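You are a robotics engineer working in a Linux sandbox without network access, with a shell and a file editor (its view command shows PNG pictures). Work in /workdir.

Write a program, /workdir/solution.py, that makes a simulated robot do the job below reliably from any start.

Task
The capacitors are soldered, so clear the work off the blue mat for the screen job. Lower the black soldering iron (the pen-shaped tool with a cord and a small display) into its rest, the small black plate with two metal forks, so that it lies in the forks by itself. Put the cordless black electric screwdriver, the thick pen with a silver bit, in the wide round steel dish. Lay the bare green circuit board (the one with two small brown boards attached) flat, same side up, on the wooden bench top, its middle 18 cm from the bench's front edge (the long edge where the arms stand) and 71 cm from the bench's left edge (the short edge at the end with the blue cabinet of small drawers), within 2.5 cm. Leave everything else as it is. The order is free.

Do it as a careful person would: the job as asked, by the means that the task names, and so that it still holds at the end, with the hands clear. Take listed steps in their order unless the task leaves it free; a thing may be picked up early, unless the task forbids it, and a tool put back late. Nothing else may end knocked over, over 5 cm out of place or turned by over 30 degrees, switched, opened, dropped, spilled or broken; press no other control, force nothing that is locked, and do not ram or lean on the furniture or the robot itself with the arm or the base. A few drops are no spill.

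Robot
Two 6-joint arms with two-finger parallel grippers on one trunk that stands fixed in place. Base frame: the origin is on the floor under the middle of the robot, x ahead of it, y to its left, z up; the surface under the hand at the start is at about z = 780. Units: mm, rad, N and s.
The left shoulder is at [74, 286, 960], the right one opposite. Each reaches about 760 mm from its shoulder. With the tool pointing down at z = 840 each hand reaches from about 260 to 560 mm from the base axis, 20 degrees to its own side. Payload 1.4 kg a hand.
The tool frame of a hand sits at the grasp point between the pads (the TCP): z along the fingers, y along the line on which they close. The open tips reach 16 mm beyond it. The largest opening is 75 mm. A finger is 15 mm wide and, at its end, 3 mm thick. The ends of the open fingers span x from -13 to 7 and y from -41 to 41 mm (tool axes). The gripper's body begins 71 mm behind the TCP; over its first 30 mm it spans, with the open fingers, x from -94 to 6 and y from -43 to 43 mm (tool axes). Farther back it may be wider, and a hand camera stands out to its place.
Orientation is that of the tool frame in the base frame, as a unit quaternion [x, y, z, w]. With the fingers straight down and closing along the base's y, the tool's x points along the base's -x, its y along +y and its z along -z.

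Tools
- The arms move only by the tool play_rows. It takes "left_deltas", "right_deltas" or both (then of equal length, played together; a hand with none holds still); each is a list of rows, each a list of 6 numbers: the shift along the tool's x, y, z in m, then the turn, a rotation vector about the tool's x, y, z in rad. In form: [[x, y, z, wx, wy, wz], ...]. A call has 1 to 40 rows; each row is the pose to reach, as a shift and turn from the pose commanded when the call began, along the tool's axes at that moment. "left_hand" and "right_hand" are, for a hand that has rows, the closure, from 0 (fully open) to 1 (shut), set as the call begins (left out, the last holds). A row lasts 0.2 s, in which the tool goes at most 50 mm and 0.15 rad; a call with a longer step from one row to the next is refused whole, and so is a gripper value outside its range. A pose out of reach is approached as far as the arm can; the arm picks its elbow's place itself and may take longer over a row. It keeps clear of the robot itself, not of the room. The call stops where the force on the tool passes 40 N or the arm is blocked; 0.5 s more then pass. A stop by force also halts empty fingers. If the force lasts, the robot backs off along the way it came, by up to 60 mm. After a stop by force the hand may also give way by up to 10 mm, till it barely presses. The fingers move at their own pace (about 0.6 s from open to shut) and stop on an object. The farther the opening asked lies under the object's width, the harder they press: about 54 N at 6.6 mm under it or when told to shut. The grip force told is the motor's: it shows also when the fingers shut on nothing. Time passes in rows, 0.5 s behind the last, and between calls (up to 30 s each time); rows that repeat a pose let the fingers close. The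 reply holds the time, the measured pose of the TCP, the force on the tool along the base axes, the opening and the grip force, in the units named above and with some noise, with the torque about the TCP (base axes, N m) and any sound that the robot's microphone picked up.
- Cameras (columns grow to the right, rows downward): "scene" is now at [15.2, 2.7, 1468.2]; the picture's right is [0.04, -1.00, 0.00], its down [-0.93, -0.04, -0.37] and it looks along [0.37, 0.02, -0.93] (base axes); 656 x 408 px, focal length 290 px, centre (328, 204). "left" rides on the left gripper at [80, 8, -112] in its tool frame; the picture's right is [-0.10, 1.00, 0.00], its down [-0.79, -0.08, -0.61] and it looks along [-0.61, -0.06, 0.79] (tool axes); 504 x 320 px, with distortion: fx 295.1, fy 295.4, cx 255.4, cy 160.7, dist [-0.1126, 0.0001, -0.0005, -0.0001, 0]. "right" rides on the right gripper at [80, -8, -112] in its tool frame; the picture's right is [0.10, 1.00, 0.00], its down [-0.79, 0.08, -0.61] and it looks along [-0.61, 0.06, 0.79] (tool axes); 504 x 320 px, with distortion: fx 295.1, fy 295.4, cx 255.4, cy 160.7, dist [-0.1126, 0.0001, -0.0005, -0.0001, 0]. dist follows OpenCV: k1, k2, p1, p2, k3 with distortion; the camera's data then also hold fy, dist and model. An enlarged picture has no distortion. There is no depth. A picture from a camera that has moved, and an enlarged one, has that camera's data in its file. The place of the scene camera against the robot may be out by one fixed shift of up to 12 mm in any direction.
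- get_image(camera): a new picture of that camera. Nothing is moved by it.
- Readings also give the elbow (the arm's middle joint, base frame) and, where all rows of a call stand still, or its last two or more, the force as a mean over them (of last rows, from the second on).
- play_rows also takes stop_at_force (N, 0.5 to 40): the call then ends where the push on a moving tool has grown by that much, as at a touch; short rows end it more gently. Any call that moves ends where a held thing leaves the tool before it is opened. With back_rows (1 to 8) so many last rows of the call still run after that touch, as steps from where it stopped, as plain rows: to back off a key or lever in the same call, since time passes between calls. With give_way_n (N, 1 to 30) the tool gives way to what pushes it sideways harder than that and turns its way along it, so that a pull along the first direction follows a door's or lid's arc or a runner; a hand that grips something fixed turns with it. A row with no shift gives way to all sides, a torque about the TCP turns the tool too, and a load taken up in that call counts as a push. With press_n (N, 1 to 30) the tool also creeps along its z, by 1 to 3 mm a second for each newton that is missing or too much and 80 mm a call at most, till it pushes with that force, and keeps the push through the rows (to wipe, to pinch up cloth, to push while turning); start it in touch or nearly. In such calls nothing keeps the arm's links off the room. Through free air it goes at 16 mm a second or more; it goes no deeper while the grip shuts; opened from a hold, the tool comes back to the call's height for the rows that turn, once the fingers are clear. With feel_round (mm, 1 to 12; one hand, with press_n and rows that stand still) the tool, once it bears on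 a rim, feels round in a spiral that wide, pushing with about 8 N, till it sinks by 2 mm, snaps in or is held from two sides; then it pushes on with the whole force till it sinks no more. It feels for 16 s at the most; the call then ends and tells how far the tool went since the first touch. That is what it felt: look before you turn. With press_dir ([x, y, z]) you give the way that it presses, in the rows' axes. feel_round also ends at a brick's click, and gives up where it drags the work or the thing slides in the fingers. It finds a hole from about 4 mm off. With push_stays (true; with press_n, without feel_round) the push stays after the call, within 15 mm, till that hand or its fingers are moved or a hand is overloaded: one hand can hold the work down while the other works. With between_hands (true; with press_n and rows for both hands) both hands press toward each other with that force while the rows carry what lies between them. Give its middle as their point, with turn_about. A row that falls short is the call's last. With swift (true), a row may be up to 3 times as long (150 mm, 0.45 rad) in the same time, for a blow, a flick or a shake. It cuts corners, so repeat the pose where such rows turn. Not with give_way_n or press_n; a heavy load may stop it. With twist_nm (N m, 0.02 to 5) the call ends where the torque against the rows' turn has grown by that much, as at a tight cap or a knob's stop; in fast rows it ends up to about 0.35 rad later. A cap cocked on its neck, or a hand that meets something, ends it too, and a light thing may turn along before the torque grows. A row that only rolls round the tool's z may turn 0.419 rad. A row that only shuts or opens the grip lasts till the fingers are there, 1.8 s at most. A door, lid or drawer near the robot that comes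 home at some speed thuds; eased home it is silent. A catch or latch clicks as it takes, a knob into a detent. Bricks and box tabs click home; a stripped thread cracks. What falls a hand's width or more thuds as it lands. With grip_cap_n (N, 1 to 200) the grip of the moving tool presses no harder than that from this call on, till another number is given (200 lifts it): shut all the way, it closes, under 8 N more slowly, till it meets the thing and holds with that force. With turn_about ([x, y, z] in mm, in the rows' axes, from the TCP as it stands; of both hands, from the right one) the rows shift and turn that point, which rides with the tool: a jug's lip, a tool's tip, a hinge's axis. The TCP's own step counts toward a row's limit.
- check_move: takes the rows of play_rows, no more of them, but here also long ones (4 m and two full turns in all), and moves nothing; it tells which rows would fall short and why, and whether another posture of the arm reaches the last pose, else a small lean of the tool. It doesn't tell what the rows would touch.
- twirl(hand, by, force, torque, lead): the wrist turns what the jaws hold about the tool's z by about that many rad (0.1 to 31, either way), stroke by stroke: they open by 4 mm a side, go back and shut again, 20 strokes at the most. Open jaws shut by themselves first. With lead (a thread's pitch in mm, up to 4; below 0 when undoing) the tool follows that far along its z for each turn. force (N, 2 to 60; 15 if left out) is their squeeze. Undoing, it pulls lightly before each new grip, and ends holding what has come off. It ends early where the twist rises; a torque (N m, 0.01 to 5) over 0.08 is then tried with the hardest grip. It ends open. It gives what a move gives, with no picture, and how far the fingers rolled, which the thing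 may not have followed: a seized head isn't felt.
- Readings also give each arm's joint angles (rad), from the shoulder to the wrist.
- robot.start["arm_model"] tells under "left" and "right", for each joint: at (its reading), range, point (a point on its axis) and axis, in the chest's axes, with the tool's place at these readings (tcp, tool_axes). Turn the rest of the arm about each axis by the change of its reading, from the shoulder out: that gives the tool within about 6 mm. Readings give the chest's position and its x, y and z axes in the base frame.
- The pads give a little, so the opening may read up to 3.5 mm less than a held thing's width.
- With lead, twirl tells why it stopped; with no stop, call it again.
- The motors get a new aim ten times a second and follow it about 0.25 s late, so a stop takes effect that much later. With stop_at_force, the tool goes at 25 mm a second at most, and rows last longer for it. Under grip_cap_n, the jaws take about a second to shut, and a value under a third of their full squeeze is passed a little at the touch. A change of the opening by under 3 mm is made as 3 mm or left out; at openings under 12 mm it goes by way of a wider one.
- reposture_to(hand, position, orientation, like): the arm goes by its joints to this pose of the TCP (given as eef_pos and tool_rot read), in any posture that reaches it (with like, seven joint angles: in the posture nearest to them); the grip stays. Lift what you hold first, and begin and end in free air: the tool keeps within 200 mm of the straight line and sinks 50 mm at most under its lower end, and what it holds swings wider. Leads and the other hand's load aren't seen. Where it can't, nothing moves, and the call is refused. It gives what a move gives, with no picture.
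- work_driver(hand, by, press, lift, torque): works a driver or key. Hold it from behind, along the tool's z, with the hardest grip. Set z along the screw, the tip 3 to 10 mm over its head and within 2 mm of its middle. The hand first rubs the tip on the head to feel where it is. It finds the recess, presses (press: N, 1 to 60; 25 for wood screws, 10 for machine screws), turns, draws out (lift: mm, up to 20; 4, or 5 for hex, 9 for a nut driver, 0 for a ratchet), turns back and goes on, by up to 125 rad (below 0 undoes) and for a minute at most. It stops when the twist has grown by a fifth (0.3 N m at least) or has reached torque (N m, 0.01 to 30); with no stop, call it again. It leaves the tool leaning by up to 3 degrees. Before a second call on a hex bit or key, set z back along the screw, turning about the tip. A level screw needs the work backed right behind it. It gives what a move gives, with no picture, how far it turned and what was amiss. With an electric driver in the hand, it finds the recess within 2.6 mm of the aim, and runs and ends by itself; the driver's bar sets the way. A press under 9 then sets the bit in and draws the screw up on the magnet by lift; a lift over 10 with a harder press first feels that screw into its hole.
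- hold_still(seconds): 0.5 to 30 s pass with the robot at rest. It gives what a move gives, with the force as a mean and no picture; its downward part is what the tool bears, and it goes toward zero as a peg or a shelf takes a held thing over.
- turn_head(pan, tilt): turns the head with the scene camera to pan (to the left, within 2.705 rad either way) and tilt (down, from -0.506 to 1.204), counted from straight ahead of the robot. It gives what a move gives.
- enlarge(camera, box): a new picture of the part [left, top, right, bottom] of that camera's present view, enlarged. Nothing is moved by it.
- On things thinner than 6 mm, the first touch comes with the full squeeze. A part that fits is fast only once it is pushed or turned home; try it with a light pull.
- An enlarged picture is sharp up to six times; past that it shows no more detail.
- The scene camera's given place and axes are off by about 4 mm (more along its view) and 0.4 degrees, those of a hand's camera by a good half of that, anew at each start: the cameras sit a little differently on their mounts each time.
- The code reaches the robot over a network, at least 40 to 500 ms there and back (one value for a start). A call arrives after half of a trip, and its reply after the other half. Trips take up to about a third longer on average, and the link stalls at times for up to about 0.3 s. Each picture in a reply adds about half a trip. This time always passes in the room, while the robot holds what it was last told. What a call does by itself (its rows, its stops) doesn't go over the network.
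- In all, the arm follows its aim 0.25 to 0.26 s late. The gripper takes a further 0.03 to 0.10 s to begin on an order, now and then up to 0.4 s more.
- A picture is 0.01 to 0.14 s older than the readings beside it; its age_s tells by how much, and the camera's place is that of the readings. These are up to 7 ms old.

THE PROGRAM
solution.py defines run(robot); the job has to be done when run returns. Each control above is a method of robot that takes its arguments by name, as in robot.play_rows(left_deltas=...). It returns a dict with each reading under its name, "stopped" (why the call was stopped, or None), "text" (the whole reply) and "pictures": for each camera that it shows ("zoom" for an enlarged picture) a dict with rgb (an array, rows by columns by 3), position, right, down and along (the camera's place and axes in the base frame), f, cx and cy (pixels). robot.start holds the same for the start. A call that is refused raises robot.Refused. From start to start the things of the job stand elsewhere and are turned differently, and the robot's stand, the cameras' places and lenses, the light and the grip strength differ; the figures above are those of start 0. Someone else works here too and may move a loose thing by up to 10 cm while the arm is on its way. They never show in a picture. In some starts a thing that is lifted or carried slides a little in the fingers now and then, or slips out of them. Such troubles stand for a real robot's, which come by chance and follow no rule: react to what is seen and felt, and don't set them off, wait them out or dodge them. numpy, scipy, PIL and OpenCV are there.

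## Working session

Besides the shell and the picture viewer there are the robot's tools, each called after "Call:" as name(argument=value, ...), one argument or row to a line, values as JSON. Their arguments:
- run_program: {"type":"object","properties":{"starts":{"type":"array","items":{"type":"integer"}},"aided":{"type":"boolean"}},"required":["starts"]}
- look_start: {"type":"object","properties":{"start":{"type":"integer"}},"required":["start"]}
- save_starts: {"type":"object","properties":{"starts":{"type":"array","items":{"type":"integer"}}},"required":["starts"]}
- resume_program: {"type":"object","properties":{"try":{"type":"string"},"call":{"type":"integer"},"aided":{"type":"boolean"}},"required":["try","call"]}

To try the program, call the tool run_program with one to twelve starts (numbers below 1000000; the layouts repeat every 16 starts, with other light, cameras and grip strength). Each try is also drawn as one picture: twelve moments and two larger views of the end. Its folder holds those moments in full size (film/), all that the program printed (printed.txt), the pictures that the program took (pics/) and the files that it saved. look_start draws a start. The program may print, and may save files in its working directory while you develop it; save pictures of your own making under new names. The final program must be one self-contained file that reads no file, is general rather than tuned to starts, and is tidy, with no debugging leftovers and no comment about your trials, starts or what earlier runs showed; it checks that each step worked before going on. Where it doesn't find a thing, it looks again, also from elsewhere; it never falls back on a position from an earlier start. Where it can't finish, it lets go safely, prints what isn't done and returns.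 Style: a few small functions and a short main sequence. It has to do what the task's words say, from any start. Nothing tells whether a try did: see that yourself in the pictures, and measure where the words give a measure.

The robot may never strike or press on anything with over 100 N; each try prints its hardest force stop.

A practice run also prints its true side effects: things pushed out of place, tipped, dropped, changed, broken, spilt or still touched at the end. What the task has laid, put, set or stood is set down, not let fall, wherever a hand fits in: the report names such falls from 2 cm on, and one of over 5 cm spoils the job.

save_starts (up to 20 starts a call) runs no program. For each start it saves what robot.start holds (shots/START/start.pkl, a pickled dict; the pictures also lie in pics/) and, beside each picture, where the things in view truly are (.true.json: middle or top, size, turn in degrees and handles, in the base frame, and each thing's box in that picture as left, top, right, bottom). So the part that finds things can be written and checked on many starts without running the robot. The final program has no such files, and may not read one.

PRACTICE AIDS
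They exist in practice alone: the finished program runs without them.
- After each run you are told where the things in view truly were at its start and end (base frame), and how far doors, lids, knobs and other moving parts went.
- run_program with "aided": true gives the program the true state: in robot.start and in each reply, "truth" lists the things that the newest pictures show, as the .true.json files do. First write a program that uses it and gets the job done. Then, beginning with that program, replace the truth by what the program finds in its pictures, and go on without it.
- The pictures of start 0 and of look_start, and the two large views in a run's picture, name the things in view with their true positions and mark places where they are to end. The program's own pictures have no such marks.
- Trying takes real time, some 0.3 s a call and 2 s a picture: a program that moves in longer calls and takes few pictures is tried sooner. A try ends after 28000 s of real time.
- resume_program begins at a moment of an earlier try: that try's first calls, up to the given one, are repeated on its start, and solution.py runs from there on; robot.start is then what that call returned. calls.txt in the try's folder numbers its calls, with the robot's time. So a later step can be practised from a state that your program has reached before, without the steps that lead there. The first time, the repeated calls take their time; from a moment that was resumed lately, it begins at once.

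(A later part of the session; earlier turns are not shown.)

Call:
run_program(
  starts=[111,73,45,42,1013],
  aided=true,
)

```text
start 111: the program ran to its end; ended at 734 s after 442 calls; force stops 0; side effects: none; picture: runs/031_start111/film.png
truly, at the start (base frame, mm): soldering iron middle [519.0, -100.0, 797.0], turned -89.0 degrees; soldering iron cradle top [410.0, -220.0, 806.0], turned -90.0 degrees; electric screwdriver middle [552.0, -124.0, 790.0], turned -135.0 degrees; steel parts dish middle [285.0, -35.0, 801.0], turned 165.0 degrees; green circuit board middle [560.0, 37.0, 789.0], turned -55.0 degrees; workbench front strip top [305.0, 0.0, 780.0], turned -90.0 degrees; soldering iron rest middle [410.0, -220.0, 802.0], turned -90.0 degrees; brown power board middle [491.0, 65.0, 792.0], turned to -0.0 degrees (shut -12.0, open 35.0); four-wire ribbon middle [508.0, 71.0, 788.0], turned to 0.0 degrees (shut -35.0, open 5.0); brown headphone board middle [520.0, 102.0, 786.0], turned to 0.0 degrees (shut -30.0, open 30.0); wire nippers middle [582.0, -155.0, 786.0], turned -90.0 degrees; nippers handle middle [598.0, -191.0, 788.0], turned to -0.0 degrees (shut 0.0, open 21.0); tester key middle [495.0, 266.0, 807.0], slid to -0.0 (shut 0.0, open 2.0); volume wheel middle [591.0, 58.0, 790.0], turned to -0.0 degrees (shut 0.0, open 240.0); narrow sorting mat middle [610.0, -276.0, 782.0], turned -90.0 degrees; tester spring contact middle [476.0, 315.0, 790.0], slid to -0.0 (shut 0.0, open 2.0)
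truly, at the end (base frame, mm): soldering iron middle [410.0, -192.0, 812.0], turned -90.0 degrees; soldering iron cradle top [410.0, -220.0, 806.0], turned -90.0 degrees; electric screwdriver middle [313.0, -18.0, 821.0], turned -116.0 degrees; steel parts dish middle [295.0, -40.0, 801.0], turned 180.0 degrees; green circuit board middle [363.0, 130.0, 787.0], turned -55.0 degrees; workbench front strip top [305.0, 0.0, 780.0], turned -90.0 degrees; iron temperature key middle [410.0, -267.0, 817.0], slid to -0.0 (shut 0.0, open 1.0); case screw middle [486.0, -410.0, 782.0], turned 180.0 degrees; solder wire dispenser middle [476.0, 444.0, 788.0], turned -87.0 degrees; tweezers leg middle [463.0, 642.0, 783.0], turned to -0.0 degrees (shut 0.0, open 4.0); iron heat key middle [410.0, -217.0, 817.0], slid to -0.0 (shut 0.0, open 1.0); tweezers middle [468.0, 631.0, 783.0], turned -86.0 degrees; handheld battery drawer middle [540.0, -482.0, 788.0], slid to 0.1 (shut 0.0, open 58.0); handheld back shell middle [540.0, -550.0, 803.0], turned -90.0 degrees; soldering iron rest middle [410.0, -220.0, 802.0], turned -90.0 degrees; brown headphone board middle [325.0, 196.0, 784.0], turned to 5.2 degrees (shut -30.0, open 30.0)
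truly, parts that move: brown power board turns from -12 (shut) to 35 (open) degrees: -0 at the start, -0 to -0 on the way, 0 at the end; four-wire ribbon turns from -35 (shut) to 5 (open) degrees: 0 at the start, -3.3 to 0 on the way, -3.3 at the end; brown headphone board turns from -30 (shut) to 30 (open) degrees: 0 at the start, 0 to 5.2 on the way, 5.2 at the end; nippers handle turns from 0 (shut) to 21 (open) degrees: -0 at the start, -0 to -0 on the way, -0 at the end; tester key slides from 0 (shut) to 2 (open) mm: -0 at the start, -0 to -0 on the way, -0 at the end; volume wheel turns from 0 (shut) to 240 (open) degrees: -0 at the start, -0 to -0 on the way, 0 at the end; tester spring contact slides from 0 (shut) to 2 (open) mm: -0 at the start, -0 to -0 on the way, -0 at the end; handheld battery drawer slides from 0 (shut) to 58 (open) mm: 0.1 at the start, 0.1 to 0.1 on the way, 0.1 at the end
Could not leave the screwdriver the right way up yet: it is not where it was seen.
Could not leave the screwdriver the right way up yet: it is not where it was seen.

start 73: the program ran to its end; ended at 562 s after 378 calls; force stops 0; side effects: none; picture: runs/031_start73/film.png
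truly, at the start (base frame, mm): soldering iron middle [519.0, -50.0, 797.0], turned -89.0 degrees; soldering iron cradle top [410.0, -170.0, 806.0], turned -90.0 degrees; electric screwdriver middle [552.0, -74.0, 790.0], turned -135.0 degrees; steel parts dish middle [282.0, 16.0, 801.0], turned -95.0 degrees; green circuit board middle [560.0, 87.0, 789.0], turned -55.0 degrees; workbench front strip top [305.0, 50.0, 780.0], turned -90.0 degrees; soldering iron rest middle [410.0, -170.0, 802.0], turned -90.0 degrees; brown power board middle [491.0, 115.0, 792.0], turned to -0.0 degrees (shut -12.0, open 35.0); four-wire ribbon middle [508.0, 121.0, 788.0], turned to 0.0 degrees (shut -35.0, open 5.0); brown headphone board middle [520.0, 152.0, 786.0], turned to 0.0 degrees (shut -30.0, open 30.0); tester key middle [495.0, 316.0, 807.0], slid to -0.0 (shut 0.0, open 2.0); wire nippers middle [582.0, -105.0, 786.0], turned -90.0 degrees; tester spring contact middle [476.0, 365.0, 790.0], slid to -0.0 (shut 0.0, open 2.0); volume wheel middle [591.0, 108.0, 790.0], turned to -0.0 degrees (shut 0.0, open 240.0); parts tester middle [514.0, 340.0, 793.0], turned -90.0 degrees; nippers handle middle [598.0, -141.0, 788.0], turned to -0.0 degrees (shut 0.0, open 21.0)
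truly, at the end (base frame, mm): soldering iron middle [411.0, -143.0, 812.0], turned -90.0 degrees; soldering iron cradle top [410.0, -170.0, 806.0], turned -90.0 degrees; electric screwdriver middle [306.0, 34.0, 821.0], turned -133.0 degrees; steel parts dish middle [282.0, 16.0, 801.0], turned -94.0 degrees; green circuit board middle [363.0, 190.0, 787.0], turned -56.0 degrees; workbench front strip top [305.0, 50.0, 780.0], turned -90.0 degrees; old 10 F capacitor c9 middle [273.0, 245.0, 789.0], turned -51.0 degrees; old 100 F capacitor c10 middle [298.0, 251.0, 785.0], turned -73.0 degrees; old 100 F capacitor c11 middle [300.0, 244.0, 785.0], turned -65.0 degrees; brown headphone board middle [323.0, 256.0, 784.0], turned to -1.8 degrees (shut -30.0, open 30.0); old 100 F capacitor c8 middle [289.0, 226.0, 792.0], turned -51.0 degrees; brown power board middle [295.0, 219.0, 790.0], turned to -0.5 degrees (shut -12.0, open 35.0); four-wire ribbon middle [312.0, 225.0, 786.0], turned to 2.0 degrees (shut -35.0, open 5.0); old 33 F capacitor c7 middle [299.0, 214.0, 790.0], turned -51.0 degrees; solder wire dispenser middle [476.0, 494.0, 788.0], turned -87.0 degrees; iron temperature key middle [411.0, -218.0, 817.0], slid to -0.0 (shut 0.0, open 1.0)
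truly, parts that move: brown power board turns from -12 (shut) to 35 (open) degrees: -0 at the start, -0.5 to -0 on the way, -0.5 at the end; four-wire ribbon turns from -35 (shut) to 5 (open) degrees: 0 at the start, -2 to 2 on the way, 2 at the end; brown headphone board turns from -30 (shut) to 30 (open) degrees: 0 at the start, -1.8 to 4.6 on the way, -1.8 at the end; tester key slides from 0 (shut) to 2 (open) mm: -0 at the start, -0 to -0 on the way, -0 at the end; tester spring contact slides from 0 (shut) to 2 (open) mm: -0 at the start, -0 to -0 on the way, -0 at the end; volume wheel turns from 0 (shut) to 240 (open) degrees: -0 at the start, -0 to -0 on the way, 0 at the end; nippers handle turns from 0 (shut) to 21 (open) degrees: -0 at the start, -0 to -0 on the way, -0 at the end; handheld battery drawer slides from 0 (shut) to 58 (open) mm: 0.1 at the start, 0.1 to 0.1 on the way, 0.1 at the end

start 45: the program ran to its end; ended at 736 s after 423 calls; force stops 0; side effects: none; picture: runs/031_start45/film.png
truly, at the start (base frame, mm): soldering iron middle [519.0, -100.0, 797.0], turned -89.0 degrees; soldering iron cradle top [410.0, -220.0, 806.0], turned -90.0 degrees; electric screwdriver middle [552.0, -124.0, 790.0], turned -135.0 degrees; steel parts dish middle [260.0, -73.0, 801.0], turned -20.0 degrees; green circuit board middle [560.0, 37.0, 789.0], turned -55.0 degrees; workbench front strip top [305.0, 0.0, 780.0], turned -90.0 degrees; soldering iron rest middle [410.0, -220.0, 802.0], turned -90.0 degrees; brown power board middle [491.0, 65.0, 792.0], turned to -0.0 degrees (shut -12.0, open 35.0); four-wire ribbon middle [508.0, 71.0, 788.0], turned to 0.0 degrees (shut -35.0, open 5.0); brown headphone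 board middle [520.0, 102.0, 786.0], turned to 0.0 degrees (shut -30.0, open 30.0); wire nippers middle [582.0, -155.0, 786.0], turned -90.0 degrees; nippers handle middle [598.0, -191.0, 788.0], turned to -0.0 degrees (shut 0.0, open 21.0); narrow sorting mat middle [610.0, -276.0, 782.0], turned -90.0 degrees; tester key middle [495.0, 266.0, 807.0], slid to -0.0 (shut 0.0, open 2.0); volume wheel middle [591.0, 58.0, 790.0], turned to -0.0 degrees (shut 0.0, open 240.0); handheld battery drawer middle [540.0, -482.0, 788.0], slid to 0.1 (shut 0.0, open 58.0)
truly, at the end (base frame, mm): soldering iron middle [411.0, -191.0, 812.0], turned -91.0 degrees; soldering iron cradle top [410.0, -220.0, 806.0], turned -90.0 degrees; electric screwdriver middle [276.0, -51.0, 821.0], turned -136.0 degrees; steel parts dish middle [260.0, -72.0, 801.0], turned -20.0 degrees; green circuit board middle [360.0, 132.0, 787.0], turned -55.0 degrees; workbench front strip top [305.0, 0.0, 780.0], turned -90.0 degrees; solder wire dispenser middle [476.0, 444.0, 788.0], turned -87.0 degrees; tweezers leg middle [463.0, 642.0, 783.0], turned to -0.0 degrees (shut 0.0, open 4.0); tweezers middle [468.0, 631.0, 783.0], turned -86.0 degrees; case screw middle [486.0, -410.0, 782.0], turned 180.0 degrees; brown headphone board middle [323.0, 197.0, 784.0], turned to 2.6 degrees (shut -30.0, open 30.0); soldering iron rest middle [410.0, -220.0, 802.0], turned -90.0 degrees; brown power board middle [292.0, 160.0, 790.0], turned to -0.2 degrees (shut -12.0, open 35.0); four-wire ribbon middle [310.0, 167.0, 786.0], turned to -3.0 degrees (shut -35.0, open 5.0); handheld battery drawer middle [540.0, -482.0, 788.0], slid to 0.1 (shut 0.0, open 58.0)
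truly, parts that move: brown power board turns from -12 (shut) to 35 (open) degrees: -0 at the start, -0.2 to -0 on the way, -0.2 at the end; four-wire ribbon turns from -35 (shut) to 5 (open) degrees: 0 at the start, -3.1 to 0.1 on the way, -3 at the end; brown headphone board turns from -30 (shut) to 30 (open) degrees: 0 at the start, 0 to 2.6 on the way, 2.6 at the end; nippers handle turns from 0 (shut) to 21 (open) degrees: -0 at the start, -0 to -0 on the way, -0 at the end; tester key slides from 0 (shut) to 2 (open) mm: -0 at the start, -0 to -0 on the way, -0 at the end; volume wheel turns from 0 (shut) to 240 (open) degrees: -0 at the start, -0 to -0 on the way, 0 at the end; handheld battery drawer slides from 0 (shut) to 58 (open) mm: 0.1 at the start, 0.1 to 0.1 on the way, 0.1 at the end; tester spring contact slides from 0 (shut) to 2 (open) mm: -0 at the start, -0 to -0 on the way, -0 at the end
Could not leave the screwdriver the right way up yet: it is not where it was seen.
Could not leave the screwdriver the right way up yet: it is not where it was seen.

start 42: the program ran to its end; ended at 936 s after 562 calls; force stops 0; side effects: none; picture: runs/031_start42/film.png
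truly, at the start (base frame, mm): soldering iron middle [519.0, -50.0, 797.0], turned -89.0 degrees; soldering iron cradle top [410.0, -170.0, 806.0], turned -90.0 degrees; electric screwdriver middle [552.0, -74.0, 790.0], turned -135.0 degrees; steel parts dish middle [263.0, -50.0, 801.0], turned -173.0 degrees; green circuit board middle [560.0, 87.0, 789.0], turned -55.0 degrees; workbench front strip top [305.0, 50.0, 780.0], turned -90.0 degrees; soldering iron rest middle [410.0, -170.0, 802.0], turned -90.0 degrees; brown power board middle [491.0, 115.0, 792.0], turned to -0.0 degrees (shut -12.0, open 35.0); four-wire ribbon middle [508.0, 121.0, 788.0], turned to 0.0 degrees (shut -35.0, open 5.0); brown headphone board middle [520.0, 152.0, 786.0], turned to 0.0 degrees (shut -30.0, open 30.0); wire nippers middle [582.0, -105.0, 786.0], turned -90.0 degrees; nippers handle middle [598.0, -141.0, 788.0], turned to -0.0 degrees (shut 0.0, open 21.0); tester key middle [495.0, 316.0, 807.0], slid to -0.0 (shut 0.0, open 2.0); narrow sorting mat middle [610.0, -226.0, 782.0], turned -90.0 degrees; volume wheel middle [591.0, 108.0, 790.0], turned to -0.0 degrees (shut 0.0, open 240.0); tester spring contact middle [476.0, 365.0, 790.0], slid to -0.0 (shut 0.0, open 2.0)
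truly, at the end (base frame, mm): soldering iron middle [411.0, -145.0, 812.0], turned -90.0 degrees; soldering iron cradle top [410.0, -170.0, 806.0], turned -90.0 degrees; electric screwdriver middle [283.0, -27.0, 821.0], turned -121.0 degrees; steel parts dish middle [265.0, -49.0, 801.0], turned -173.0 degrees; green circuit board middle [362.0, 191.0, 787.0], turned -55.0 degrees; workbench front strip top [305.0, 50.0, 780.0], turned -90.0 degrees; old 10 F capacitor c9 middle [271.0, 244.0, 789.0], turned -50.0 degrees; old 100 F capacitor c10 middle [307.0, 247.0, 785.0], turned -73.0 degrees; brown headphone board middle [330.0, 257.0, 784.0], turned to 23.9 degrees (shut -30.0, open 30.0); old 100 F capacitor c8 middle [287.0, 225.0, 792.0], turned -50.0 degrees; old 100 F capacitor c11 middle [310.0, 240.0, 785.0], turned -72.0 degrees; brown power board middle [294.0, 219.0, 790.0], turned to -0.6 degrees (shut -12.0, open 35.0); old 33 F capacitor c7 middle [297.0, 214.0, 790.0], turned -50.0 degrees; four-wire ribbon middle [316.0, 226.0, 786.0], turned to -12.4 degrees (shut -35.0, open 5.0); solder wire dispenser middle [476.0, 494.0, 788.0], turned -87.0 degrees; tweezers leg middle [463.0, 692.0, 783.0], turned to -0.0 degrees (shut 0.0, open 4.0)
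truly, parts that move: brown power board turns from -12 (shut) to 35 (open) degrees: -0 at the start, -0.6 to -0 on the way, -0.6 at the end; four-wire ribbon turns from -35 (shut) to 5 (open) degrees: 0 at the start, -12.4 to 0 on the way, -12.4 at the end; brown headphone board turns from -30 (shut) to 30 (open) degrees: 0 at the start, 0 to 23.9 on the way, 23.9 at the end; nippers handle turns from 0 (shut) to 21 (open) degrees: -0 at the start, -0 to -0 on the way, -0 at the end; tester key slides from 0 (shut) to 2 (open) mm: -0 at the start, -0 to -0 on the way, -0 at the end; volume wheel turns from 0 (shut) to 240 (open) degrees: -0 at the start, -0 to -0 on the way, 0 at the end; tester spring contact slides from 0 (shut) to 2 (open) mm: -0 at the start, -0 to -0 on the way, -0 at the end; handheld battery drawer slides from 0 (shut) to 58 (open) mm: 0.1 at the start, 0.1 to 0.1 on the way, 0.1 at the end
Could not put the screwdriver in the dish yet: it may have been moved along its length.
Could not leave the screwdriver the right way up yet: it is not where it was seen.
Could not leave the screwdriver the right way up yet: it is not where it was seen.
Could not leave the screwdriver the right way up yet: the fingers met something on their way down.
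Could not leave the screwdriver the right way up yet: it is not where it was seen.
Could not leave the screwdriver the right way up yet: the fingers met something on their way down.

start 1013: the program ran to its end; ended at 995 s after 655 calls; force stops 0; side effects: none; picture: runs/031_start1013/film.png
truly, at the start (base frame, mm): soldering iron middle [519.0, 1.0, 797.0], turned -89.0 degrees; soldering iron cradle top [410.0, -120.0, 806.0], turned -90.0 degrees; electric screwdriver middle [552.0, -24.0, 790.0], turned -135.0 degrees; steel parts dish middle [314.0, 65.0, 801.0], turned 174.0 degrees; green circuit board middle [560.0, 137.0, 789.0], turned -55.0 degrees; workbench front strip top [305.0, 100.0, 780.0], turned -90.0 degrees; soldering iron rest middle [410.0, -120.0, 802.0], turned -90.0 degrees; brown power board middle [491.0, 165.0, 792.0], turned to -0.0 degrees (shut -12.0, open 35.0); four-wire ribbon middle [508.0, 171.0, 788.0], turned to 0.0 degrees (shut -35.0, open 5.0); brown headphone board middle [520.0, 202.0, 786.0], turned to 0.0 degrees (shut -30.0, open 30.0); wire nippers middle [582.0, -55.0, 786.0], turned -90.0 degrees; volume wheel middle [591.0, 158.0, 790.0], turned to -0.0 degrees (shut 0.0, open 240.0); tester key middle [495.0, 366.0, 807.0], slid to -0.0 (shut 0.0, open 2.0); nippers handle middle [598.0, -91.0, 788.0], turned to -0.0 degrees (shut 0.0, open 21.0); narrow sorting mat middle [610.0, -176.0, 782.0], turned -90.0 degrees; large silicone mat middle [622.0, 105.0, 783.0], turned -90.0 degrees
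truly, at the end (base frame, mm): soldering iron middle [412.0, -100.0, 812.0], turned -91.0 degrees; soldering iron cradle top [411.0, -119.0, 806.0], turned -91.0 degrees; electric screwdriver middle [343.0, 87.0, 822.0], turned -135.0 degrees; steel parts dish middle [317.0, 65.0, 801.0], turned 178.0 degrees; green circuit board middle [356.0, 244.0, 787.0], turned -53.0 degrees; workbench front strip top [305.0, 100.0, 780.0], turned -90.0 degrees; old 10 F capacitor c9 middle [265.0, 296.0, 789.0], turned -49.0 degrees; old 100 F capacitor c10 middle [291.0, 304.0, 784.0], turned -70.0 degrees; old 100 F capacitor c11 middle [294.0, 297.0, 784.0], turned -73.0 degrees; old 100 F capacitor c8 middle [281.0, 277.0, 792.0], turned -49.0 degrees; brown headphone board middle [317.0, 308.0, 784.0], turned to -0.5 degrees (shut -30.0, open 30.0); brown power board middle [287.0, 271.0, 790.0], turned to -2.0 degrees (shut -12.0, open 35.0); old 33 F capacitor c7 middle [291.0, 266.0, 790.0], turned -49.0 degrees; four-wire ribbon middle [305.0, 277.0, 786.0], turned to -2.9 degrees (shut -35.0, open 5.0); solder wire dispenser middle [476.0, 544.0, 788.0], turned -87.0 degrees; old 100 F capacitor c5 middle [367.0, 256.0, 786.0], turned -52.0 degrees
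truly, parts that move: brown power board turns from -12 (shut) to 35 (open) degrees: -0 at the start, -2 to -0 on the way, -2 at the end; four-wire ribbon turns from -35 (shut) to 5 (open) degrees: 0 at the start, -2.9 to 1.5 on the way, -2.9 at the end; brown headphone board turns from -30 (shut) to 30 (open) degrees: 0 at the start, -5.3 to 0 on the way, -0.5 at the end; volume wheel turns from 0 (shut) to 240 (open) degrees: -0 at the start, -0 to -0 on the way, 0 at the end; tester key slides from 0 (shut) to 2 (open) mm: -0 at the start, -0 to -0 on the way, -0 at the end; nippers handle turns from 0 (shut) to 21 (open) degrees: -0 at the start, -0 to -0 on the way, -0 at the end; handheld battery drawer slides from 0 (shut) to 58 (open) mm: 0.1 at the start, 0.1 to 0.1 on the way, 0.1 at the end; tester spring contact slides from 0 (shut) to 2 (open) mm: -0 at the start, -0 to -0 on the way, -0 at the end
Could not lay the circuit board on the bench yet: the move was stopped (stopped in row 4 (left hand): the held thing left the tool; the commanded pose is now the measured one).
Could not lay the circuit board on the bench yet: the move was stopped (stopped in row 5 (left hand): the held thing left the tool; the commanded pose is now the measured one).
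Could not lay the circuit board on the bench yet: the move was stopped (stopped in row 7 (left hand): the held thing left the tool; the commanded pose is now the measured one).
Could not lower the soldering iron into its rest yet: it may have been moved along its length.
Could not put the screwdriver in the dish yet: it may have been moved along its length.
```

```bash
cd /workdir && for r in 111 42 45 1013 73; do python3 dev/sum.py runs/031_start$r | sed 's/TROUBLE(it is not where it was seen)/NOTSEEN/;s/TROUBLE(the fingers met something on their way down)/MET/' | cut -c1-150 | grep -v "\[lay\].*put\|\[lower\].*put"; grep "TRUTH" runs/031_start$r/log.txt | grep -o "'electric screwdriver': ([^)]*)" | sed 's/.*, \([0-9.]*\))/\1/' | tr '\n' ' '; echo; done; grep "TRUTH" runs/031_start111/log.txt | grep "steel parts" | sed "s/^ *\([0-9]*\).*'steel parts dish': (\([^)]*\)).*/\1 \2/"
```

```text
031_start111 nomatch0.02 nomatch0.25 
  [put] 110 R0.36/180/16/0>-134 fit.63 p0.62 116 R0.36/180/16/0>-134 fit.66 dn0.6 hand[-0,0,-0,0,-0,-0].79 holder.00 put-0.95 roll0/11.99 
  [leave] roll0/11.99 fit.62 p1.00 fit.76 dn1.0 ctr-12/0.66 roll-65/14.52 
  [leave] roll-65/14.52 fit.61 p1.00 fit.83 dn1.0 ctr-13/0.67 roll-105/0.96 
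  [leave] roll-105/0.96 fit.62 p1.00 fit.83 dn1.2 ctr-9/0.76 roll-55/0.30 
  [leave] roll-55/0.30 fit.61 p1.00 fit.70 dn1.0 ctr-11/0.75 roll-60/0.23 
  [leave] roll-60/0.23 fit.23 NOTSEEN roll-60/0.30 
  [leave] roll-60/0.30 fit.62 p1.00 fit.79 dn1.0 ctr-11/0.73 roll-55/0.45 
  [leave] roll-55/0.45 fit.21 NOTSEEN roll-75/0.57 
  [leave] roll-75/0.57 fit.53 p1.00 fit.81 dn0.6 ctr-10/0.73 roll0/12.41 roll0/12.41
0 0 13 13 13 70 70 61 128 128 120 167 166 167 112 112 119 49 51 60 11 12 12 
031_start42 nomatch0.20 
  [put] x x 114 R0.36/180/19/0>-119 fit.58 p0.31 TROUBLE(it may have been moved along its length) 
  [put] x x 134 R0.36/180/19/0>-119 fit.60 p0.35 x x 142 R0.36/180/19/0>-119 fit.60 dn1.0 hand[-0,0,0,-0,-0,-0].49 holder.81 put-0.34 roll0/12.22 
  [leave] roll0/12.22 fit.39 p1.00 fit.20 NOTSEEN roll0/11.38 
  [leave] roll0/11.38 x x fit.48 p1.00 fit.37 dn-0.3 ctr3/0.92 roll-75/0.27 
  [leave] roll-75/0.27 fit.63 p1.00 fit.21 NOTSEEN roll-70/1.58 
  [leave] roll-70/1.58 x x nomatch0.18 fit.54 p1.00 fit.67 dn0.3 ctr-8/0.95 roll65/0.00 
  [leave] roll65/0.00 fit.62 p1.00 nomatch0.37 fit.65 dn7.7 MET roll-80/0.77 
  [leave] roll-80/0.77 x x fit.50 p1.00 fit.54 dn0.3 ctr3/0.75 roll-180/0.00 
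  [leave] roll-180/0.00 fit.56 p1.00 nomatch0.30 nomatch0.09 fit.61 dn0.8 ctr5/0.78 roll-180/0.00 
  [leave] roll-180/0.00 fit.50 p1.00 nomatch0.38 fit.21 NOTSEEN roll-65/0.20 
  [leave] roll-65/0.20 x x fit.49 p1.00 fit.66 dn-0.4 ctr-3/0.80 roll-85/0.04 
  [leave] roll-85/0.04 fit.34 p1.00 fit.53 dn5.7 MET roll0/0.33 
  [leave] roll0/0.33 fit.45 p1.00 fit.79 dn4.3 ctr-13/0.83 roll-10/15.07 roll-10/15.07
0 0 13 72 72 58 127 128 122 51 49 90 23 24 32 41 42 31 31 41 42 20 
031_start45 
  [put] 109 R0.36/180/13/0>-134 fit.59 p0.42 115 R0.36/180/13/0>-134 fit.66 dn1.0 hand[-0,0,1,0,-0,-0].85 holder.00 put0.22 roll5/12.40 
  [leave] roll5/12.40 x x fit.72 p0.97 fit.47 dn1.1 ctr15/0.70 roll-100/0.69 
  [leave] roll-100/0.69 x x fit.70 p1.00 fit.26 NOTSEEN roll-100/0.94 
  [leave] roll-100/0.94 x x fit.65 p1.00 fit.56 dn0.9 ctr9/0.94 roll-105/0.69 
  [leave] roll-105/0.69 fit.67 p1.00 nomatch0.24 nomatch0.16 fit.30 NOTSEEN roll-100/0.96 
  [leave] roll-100/0.96 fit.65 p1.00 nomatch0.31 nomatch0.31 fit.30 dn1.1 ctr15/0.77 roll-85/0.30 
  [leave] roll-85/0.30 fit.63 p1.00 nomatch0.25 nomatch0.24 fit.31 dn0.5 ctr15/0.77 roll-105/0.61 
  [leave] roll-105/0.61 fit.63 p1.00 nomatch0.22 nomatch0.21 fit.38 dn0.8 ctr12/0.80 roll-25/16.20 roll-25/16.20
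0 1 12 12 97 96 90 156 156 147 79 81 90 24 24 32 39 41 32 
031_start1013 
  [lay] 17 L0.36/0/16/0>-54 fit.90 p1.00 23 L0.36/0/16/0>-54 fit.95 dn0.5 TROUBLE(slip) 
  [lay] 53 L0.36/0/16/0>-53 fit.90 p1.00 59 L0.36/0/16/0>-53 fit.93 dn0.7 TROUBLE(slip) 
  [lay] 89 L0.36/0/13/0>-53 fit.92 p1.00 95 L0.36/0/13/0>-53 fit.94 dn0.4 TROUBLE(slip) 
  [lower] 172 R0.36/180/37/0>-89 fit.66 p0.00 TROUBLE(it may have been moved along its length) 
  [put] 236 R0.36/180/22/0>-134 fit.60 p0.31 TROUBLE(it may have been moved along its length) 
  [put] 254 R0.36/180/22/0>-134 fit.57 p0.35 260 R0.36/180/22/0>-134 fit.64 dn0.3 hand[-0,0,-0,0,-1,-0].89 holder.97 put-0.30 roll0/9.98 
  [leave] roll0/9.98 fit.56 p1.00 fit.62 dn1.0 ctr10/0.91 roll-100/1.70 
  [leave] roll-100/1.70 fit.55 p1.00 fit.78 dn0.5 ctr10/0.91 roll-90/1.25 
  [leave] roll-90/1.25 fit.58 p1.00 fit.53 dn1.1 ctr9/0.94 roll-95/1.70 
  [leave] roll-95/1.70 fit.53 p0.97 fit.88 dn1.1 ctr-1/0.85 roll-105/1.62 
  [leave] roll-105/1.62 fit.61 p1.00 fit.84 dn1.0 ctr-5/0.90 roll-100/1.18 
  [leave] roll-100/1.18 fit.54 p1.00 fit.85 dn0.5 ctr-1/0.87 roll-95/1.66 
  [leave] roll-95/1.66 fit.55 p1.00 fit.82 dn-0.5 ctr1/0.83 roll-75/0.43 
  [leave] roll-75/0.43 fit.50 p1.00 fit.88 dn-0.9 ctr4/0.88 roll-70/0.47 
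  [leave] roll-70/0.47 fit.52 p1.00 fit.83 dn0.4 ctr2/0.75 roll-20/13.98 roll-20/13.98
0 2 13 13 13 69 69 61 61 129 129 120 120 164 164 168 112 111 121 52 52 119 52 51 92 25 25 88 25 24 34 30 31 
031_start73 
  [put] 112 R0.36/180/13/0>-134 fit.57 p0.59 118 R0.36/180/13/0>-134 fit.59 dn1.8 hand[-0,0,0,0,-0,-0].90 holder.00 put0.35 roll0/10.95 
  [leave] roll0/10.95 x x fit.65 p1.00 fit.37 dn0.7 ctr15/0.79 roll-45/0.10 
  [leave] roll-45/0.10 x x fit.59 p1.00 fit.48 dn1.0 ctr11/0.95 roll-60/0.42 
  [leave] roll-60/0.42 x x x x fit.63 p1.00 fit.77 dn0.3 ctr1/0.76 roll-60/0.46 
  [leave] roll-60/0.46 fit.70 p1.00 fit.70 dn1.0 ctr-7/0.51 roll-55/0.45 
  [leave] roll-55/0.45 fit.69 p1.00 fit.72 dn0.2 ctr-8/0.68 roll0/10.06 roll0/10.06
0 1 13 102 103 90 157 157 148 134 133 119 52 51 61 16 16 12 
3 [285.0, -35.0, 801.0], 165.0, 0
185 [286.0, -35.0, 801.0], 165.0, 0
221 [287.0, -35.0, 803.0], 166.0, 2
226 [291.0, -38.0, 802.0], 173.0, 2
232 [290.0, -38.0, 801.0], 173.0, 0
263 [291.0, -38.0, 802.0], 174.0, 1
268 [292.0, -38.0, 803.0], 175.0, 3
274 [292.0, -39.0, 801.0], 176.0, 0
303 [293.0, -39.0, 802.0], 177.0, 1
309 [294.0, -39.0, 803.0], 178.0, 3
315 [294.0, -40.0, 801.0], 179.0, 0
428 [295.0, -39.0, 803.0], 179.0, 2
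434 [295.0, -40.0, 801.0], 180.0, 0
```

```bash
cd /workdir && awk '$1>=505 && $1<=550' runs/031_start1013/log.txt | grep -v "match\|check\|find \|seated\|placed\|raised\|paint" | sed "s/'screwdriver [a-z ]*': [-0-9.]*,\? *//g; s/'electric screwdriver'/SD/; s/'steel parts dish'/DISH/" | cut -c1-135 | tail -32; ls runs/031_start1013/show_* | sed 's/.*\///' | awk -F'_c' '$2+0>=505 && $2+0<=560' | tr '\n' ' '
```

```text
517     step [313.6  70.8 823.9] miss [-0.9 -0.8 -0.3 -0.2  0.2 -0.1] gap 32.10 
518     step [314.5  70.6 823. ] miss [-0.2 -1.2  0.9 -0.4  0.3 -0. ] gap 32.30 
518 down 0.48
520   grip 0 -> 15.10
521     step [317.7  67.9 823.1] miss [ 1.5 -0.9  0.4  0.1 -0.4 -0.2] gap 15.10 
522     step [320.2  65.5 822. ] miss [ 0.2 -0.4  2.3  0.8  0.1 -0. ] gap 15.30 
523   TRUTH {SD: ([342.0, 85.0, 822.0], -137.0, 52), DISH: ([315.0, 65.0, 801.0], 175.0, 0)}
523 centre -0.99 0.87
524     step [320.9  66.2 823.3] miss [-0.1  0.   1.7  0.3  0.2 -0.2] gap 15.30 
525     step [320.8  66.2 820. ] miss [0.4 0.9 4.2 0.6 0.2 0.1] gap 15.30 
526     step [320.8  66.2 819.2] miss [-0.3  1.4  4.7  0.8  0.3  0.3] gap 15.30 
527     step [320.8  66.2 819. ] miss [-0.5  1.9  4.8  1.   0.5 -0. ] gap 15.30 
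528   TRUTH {SD: ([342.0, 88.0, 822.0], -137.0, 51), DISH: ([315.0, 65.0, 801.0], 176.0, 0)}
529     step [320.7  68.6 823.1] miss [ 0.2 -0.6  1.7  0.3  0.2 -0.1] gap 15.30 
530   grip 32 -> 32.10
531     step [321.2  64.9 831.2] miss [-0.4 -0.5 -3.9 -0.2  0.3 -0.1] gap 32.30 
532     step [325.1  53.8 844.8] miss [ 0.  -0.3 -0.  -0.1 -0.2 -0.1] gap 32.30 
533     step [312.7  51.7 894.8] miss [-0.  -0.9 -2.5 -0.1  0.3 -0.3] gap 32.30 
534   TRUTH {SD: ([338.0, 92.0, 822.0], -138.0, 92)}
535     step [ 350. -320. 1000.] miss [-0.8 -0.3  3.9 -0.2 -1.   0.1] gap 32.30 
536     step [ 150. -500. 1000.] miss [-1.3  0.7  2.4 -1.1 -0.2 -0.1] gap 32.30 
542 roll -95 1.66
542 JOB leave the screwdriver the right way up
542 roll -95 1.66
544 stroke right 4 [ 35. -35.]
545     step [ 350. -320. 1000.] miss [-0.8  1.6 -2.8  0.1  0.4 -0. ] gap 32.30 
546     step [288.5  41.8 898.4] miss [-2.6 -3.1 -5.8 -0.6  0.9 -0.4] gap 32.30 
547   grip 32 -> 32.30
548   locate right [ 3.8 -2.7 -3.2 -0.  -0.6 -0.3]
548 refit [339.1  88.3 821.8] -137.36 -13.25 0.55
549     step [280.4  82.5 862.7] miss [-0.1 -0.7 -3.4  0.   0.5 -0.2] gap 32.30 
550     step [293.1  81.1 850.6] miss [-0.5 -0.8 -2.   0.2  0.5  0.1] gap 32.30 
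show_66_c509.jpg show_67_c513.jpg show_68_c519.jpg show_69_c523.jpg show_70_c528.jpg show_71_c534.jpg show_72_c548.jpg show_73_c552.jpg show_74_c557.jpg 
```

```bash
cd /workdir && python3 - <<'E'
import cv2, numpy as np
r='/workdir/runs/031_start1013/'
n=['show_68_c519','show_69_c523','show_70_c528','show_71_c534']
ims=[cv2.resize(cv2.imread(r+x+'.jpg'),(640,406)) for x in n]
for im,x in zip(ims,n): cv2.putText(im,x,(4,18),0,.6,(0,0,255),2)
cv2.imwrite('/workdir/v/a.png',np.vstack([np.hstack(ims[i:i+2]) for i in (0,2)]))
E
```

```text
(no output)
```

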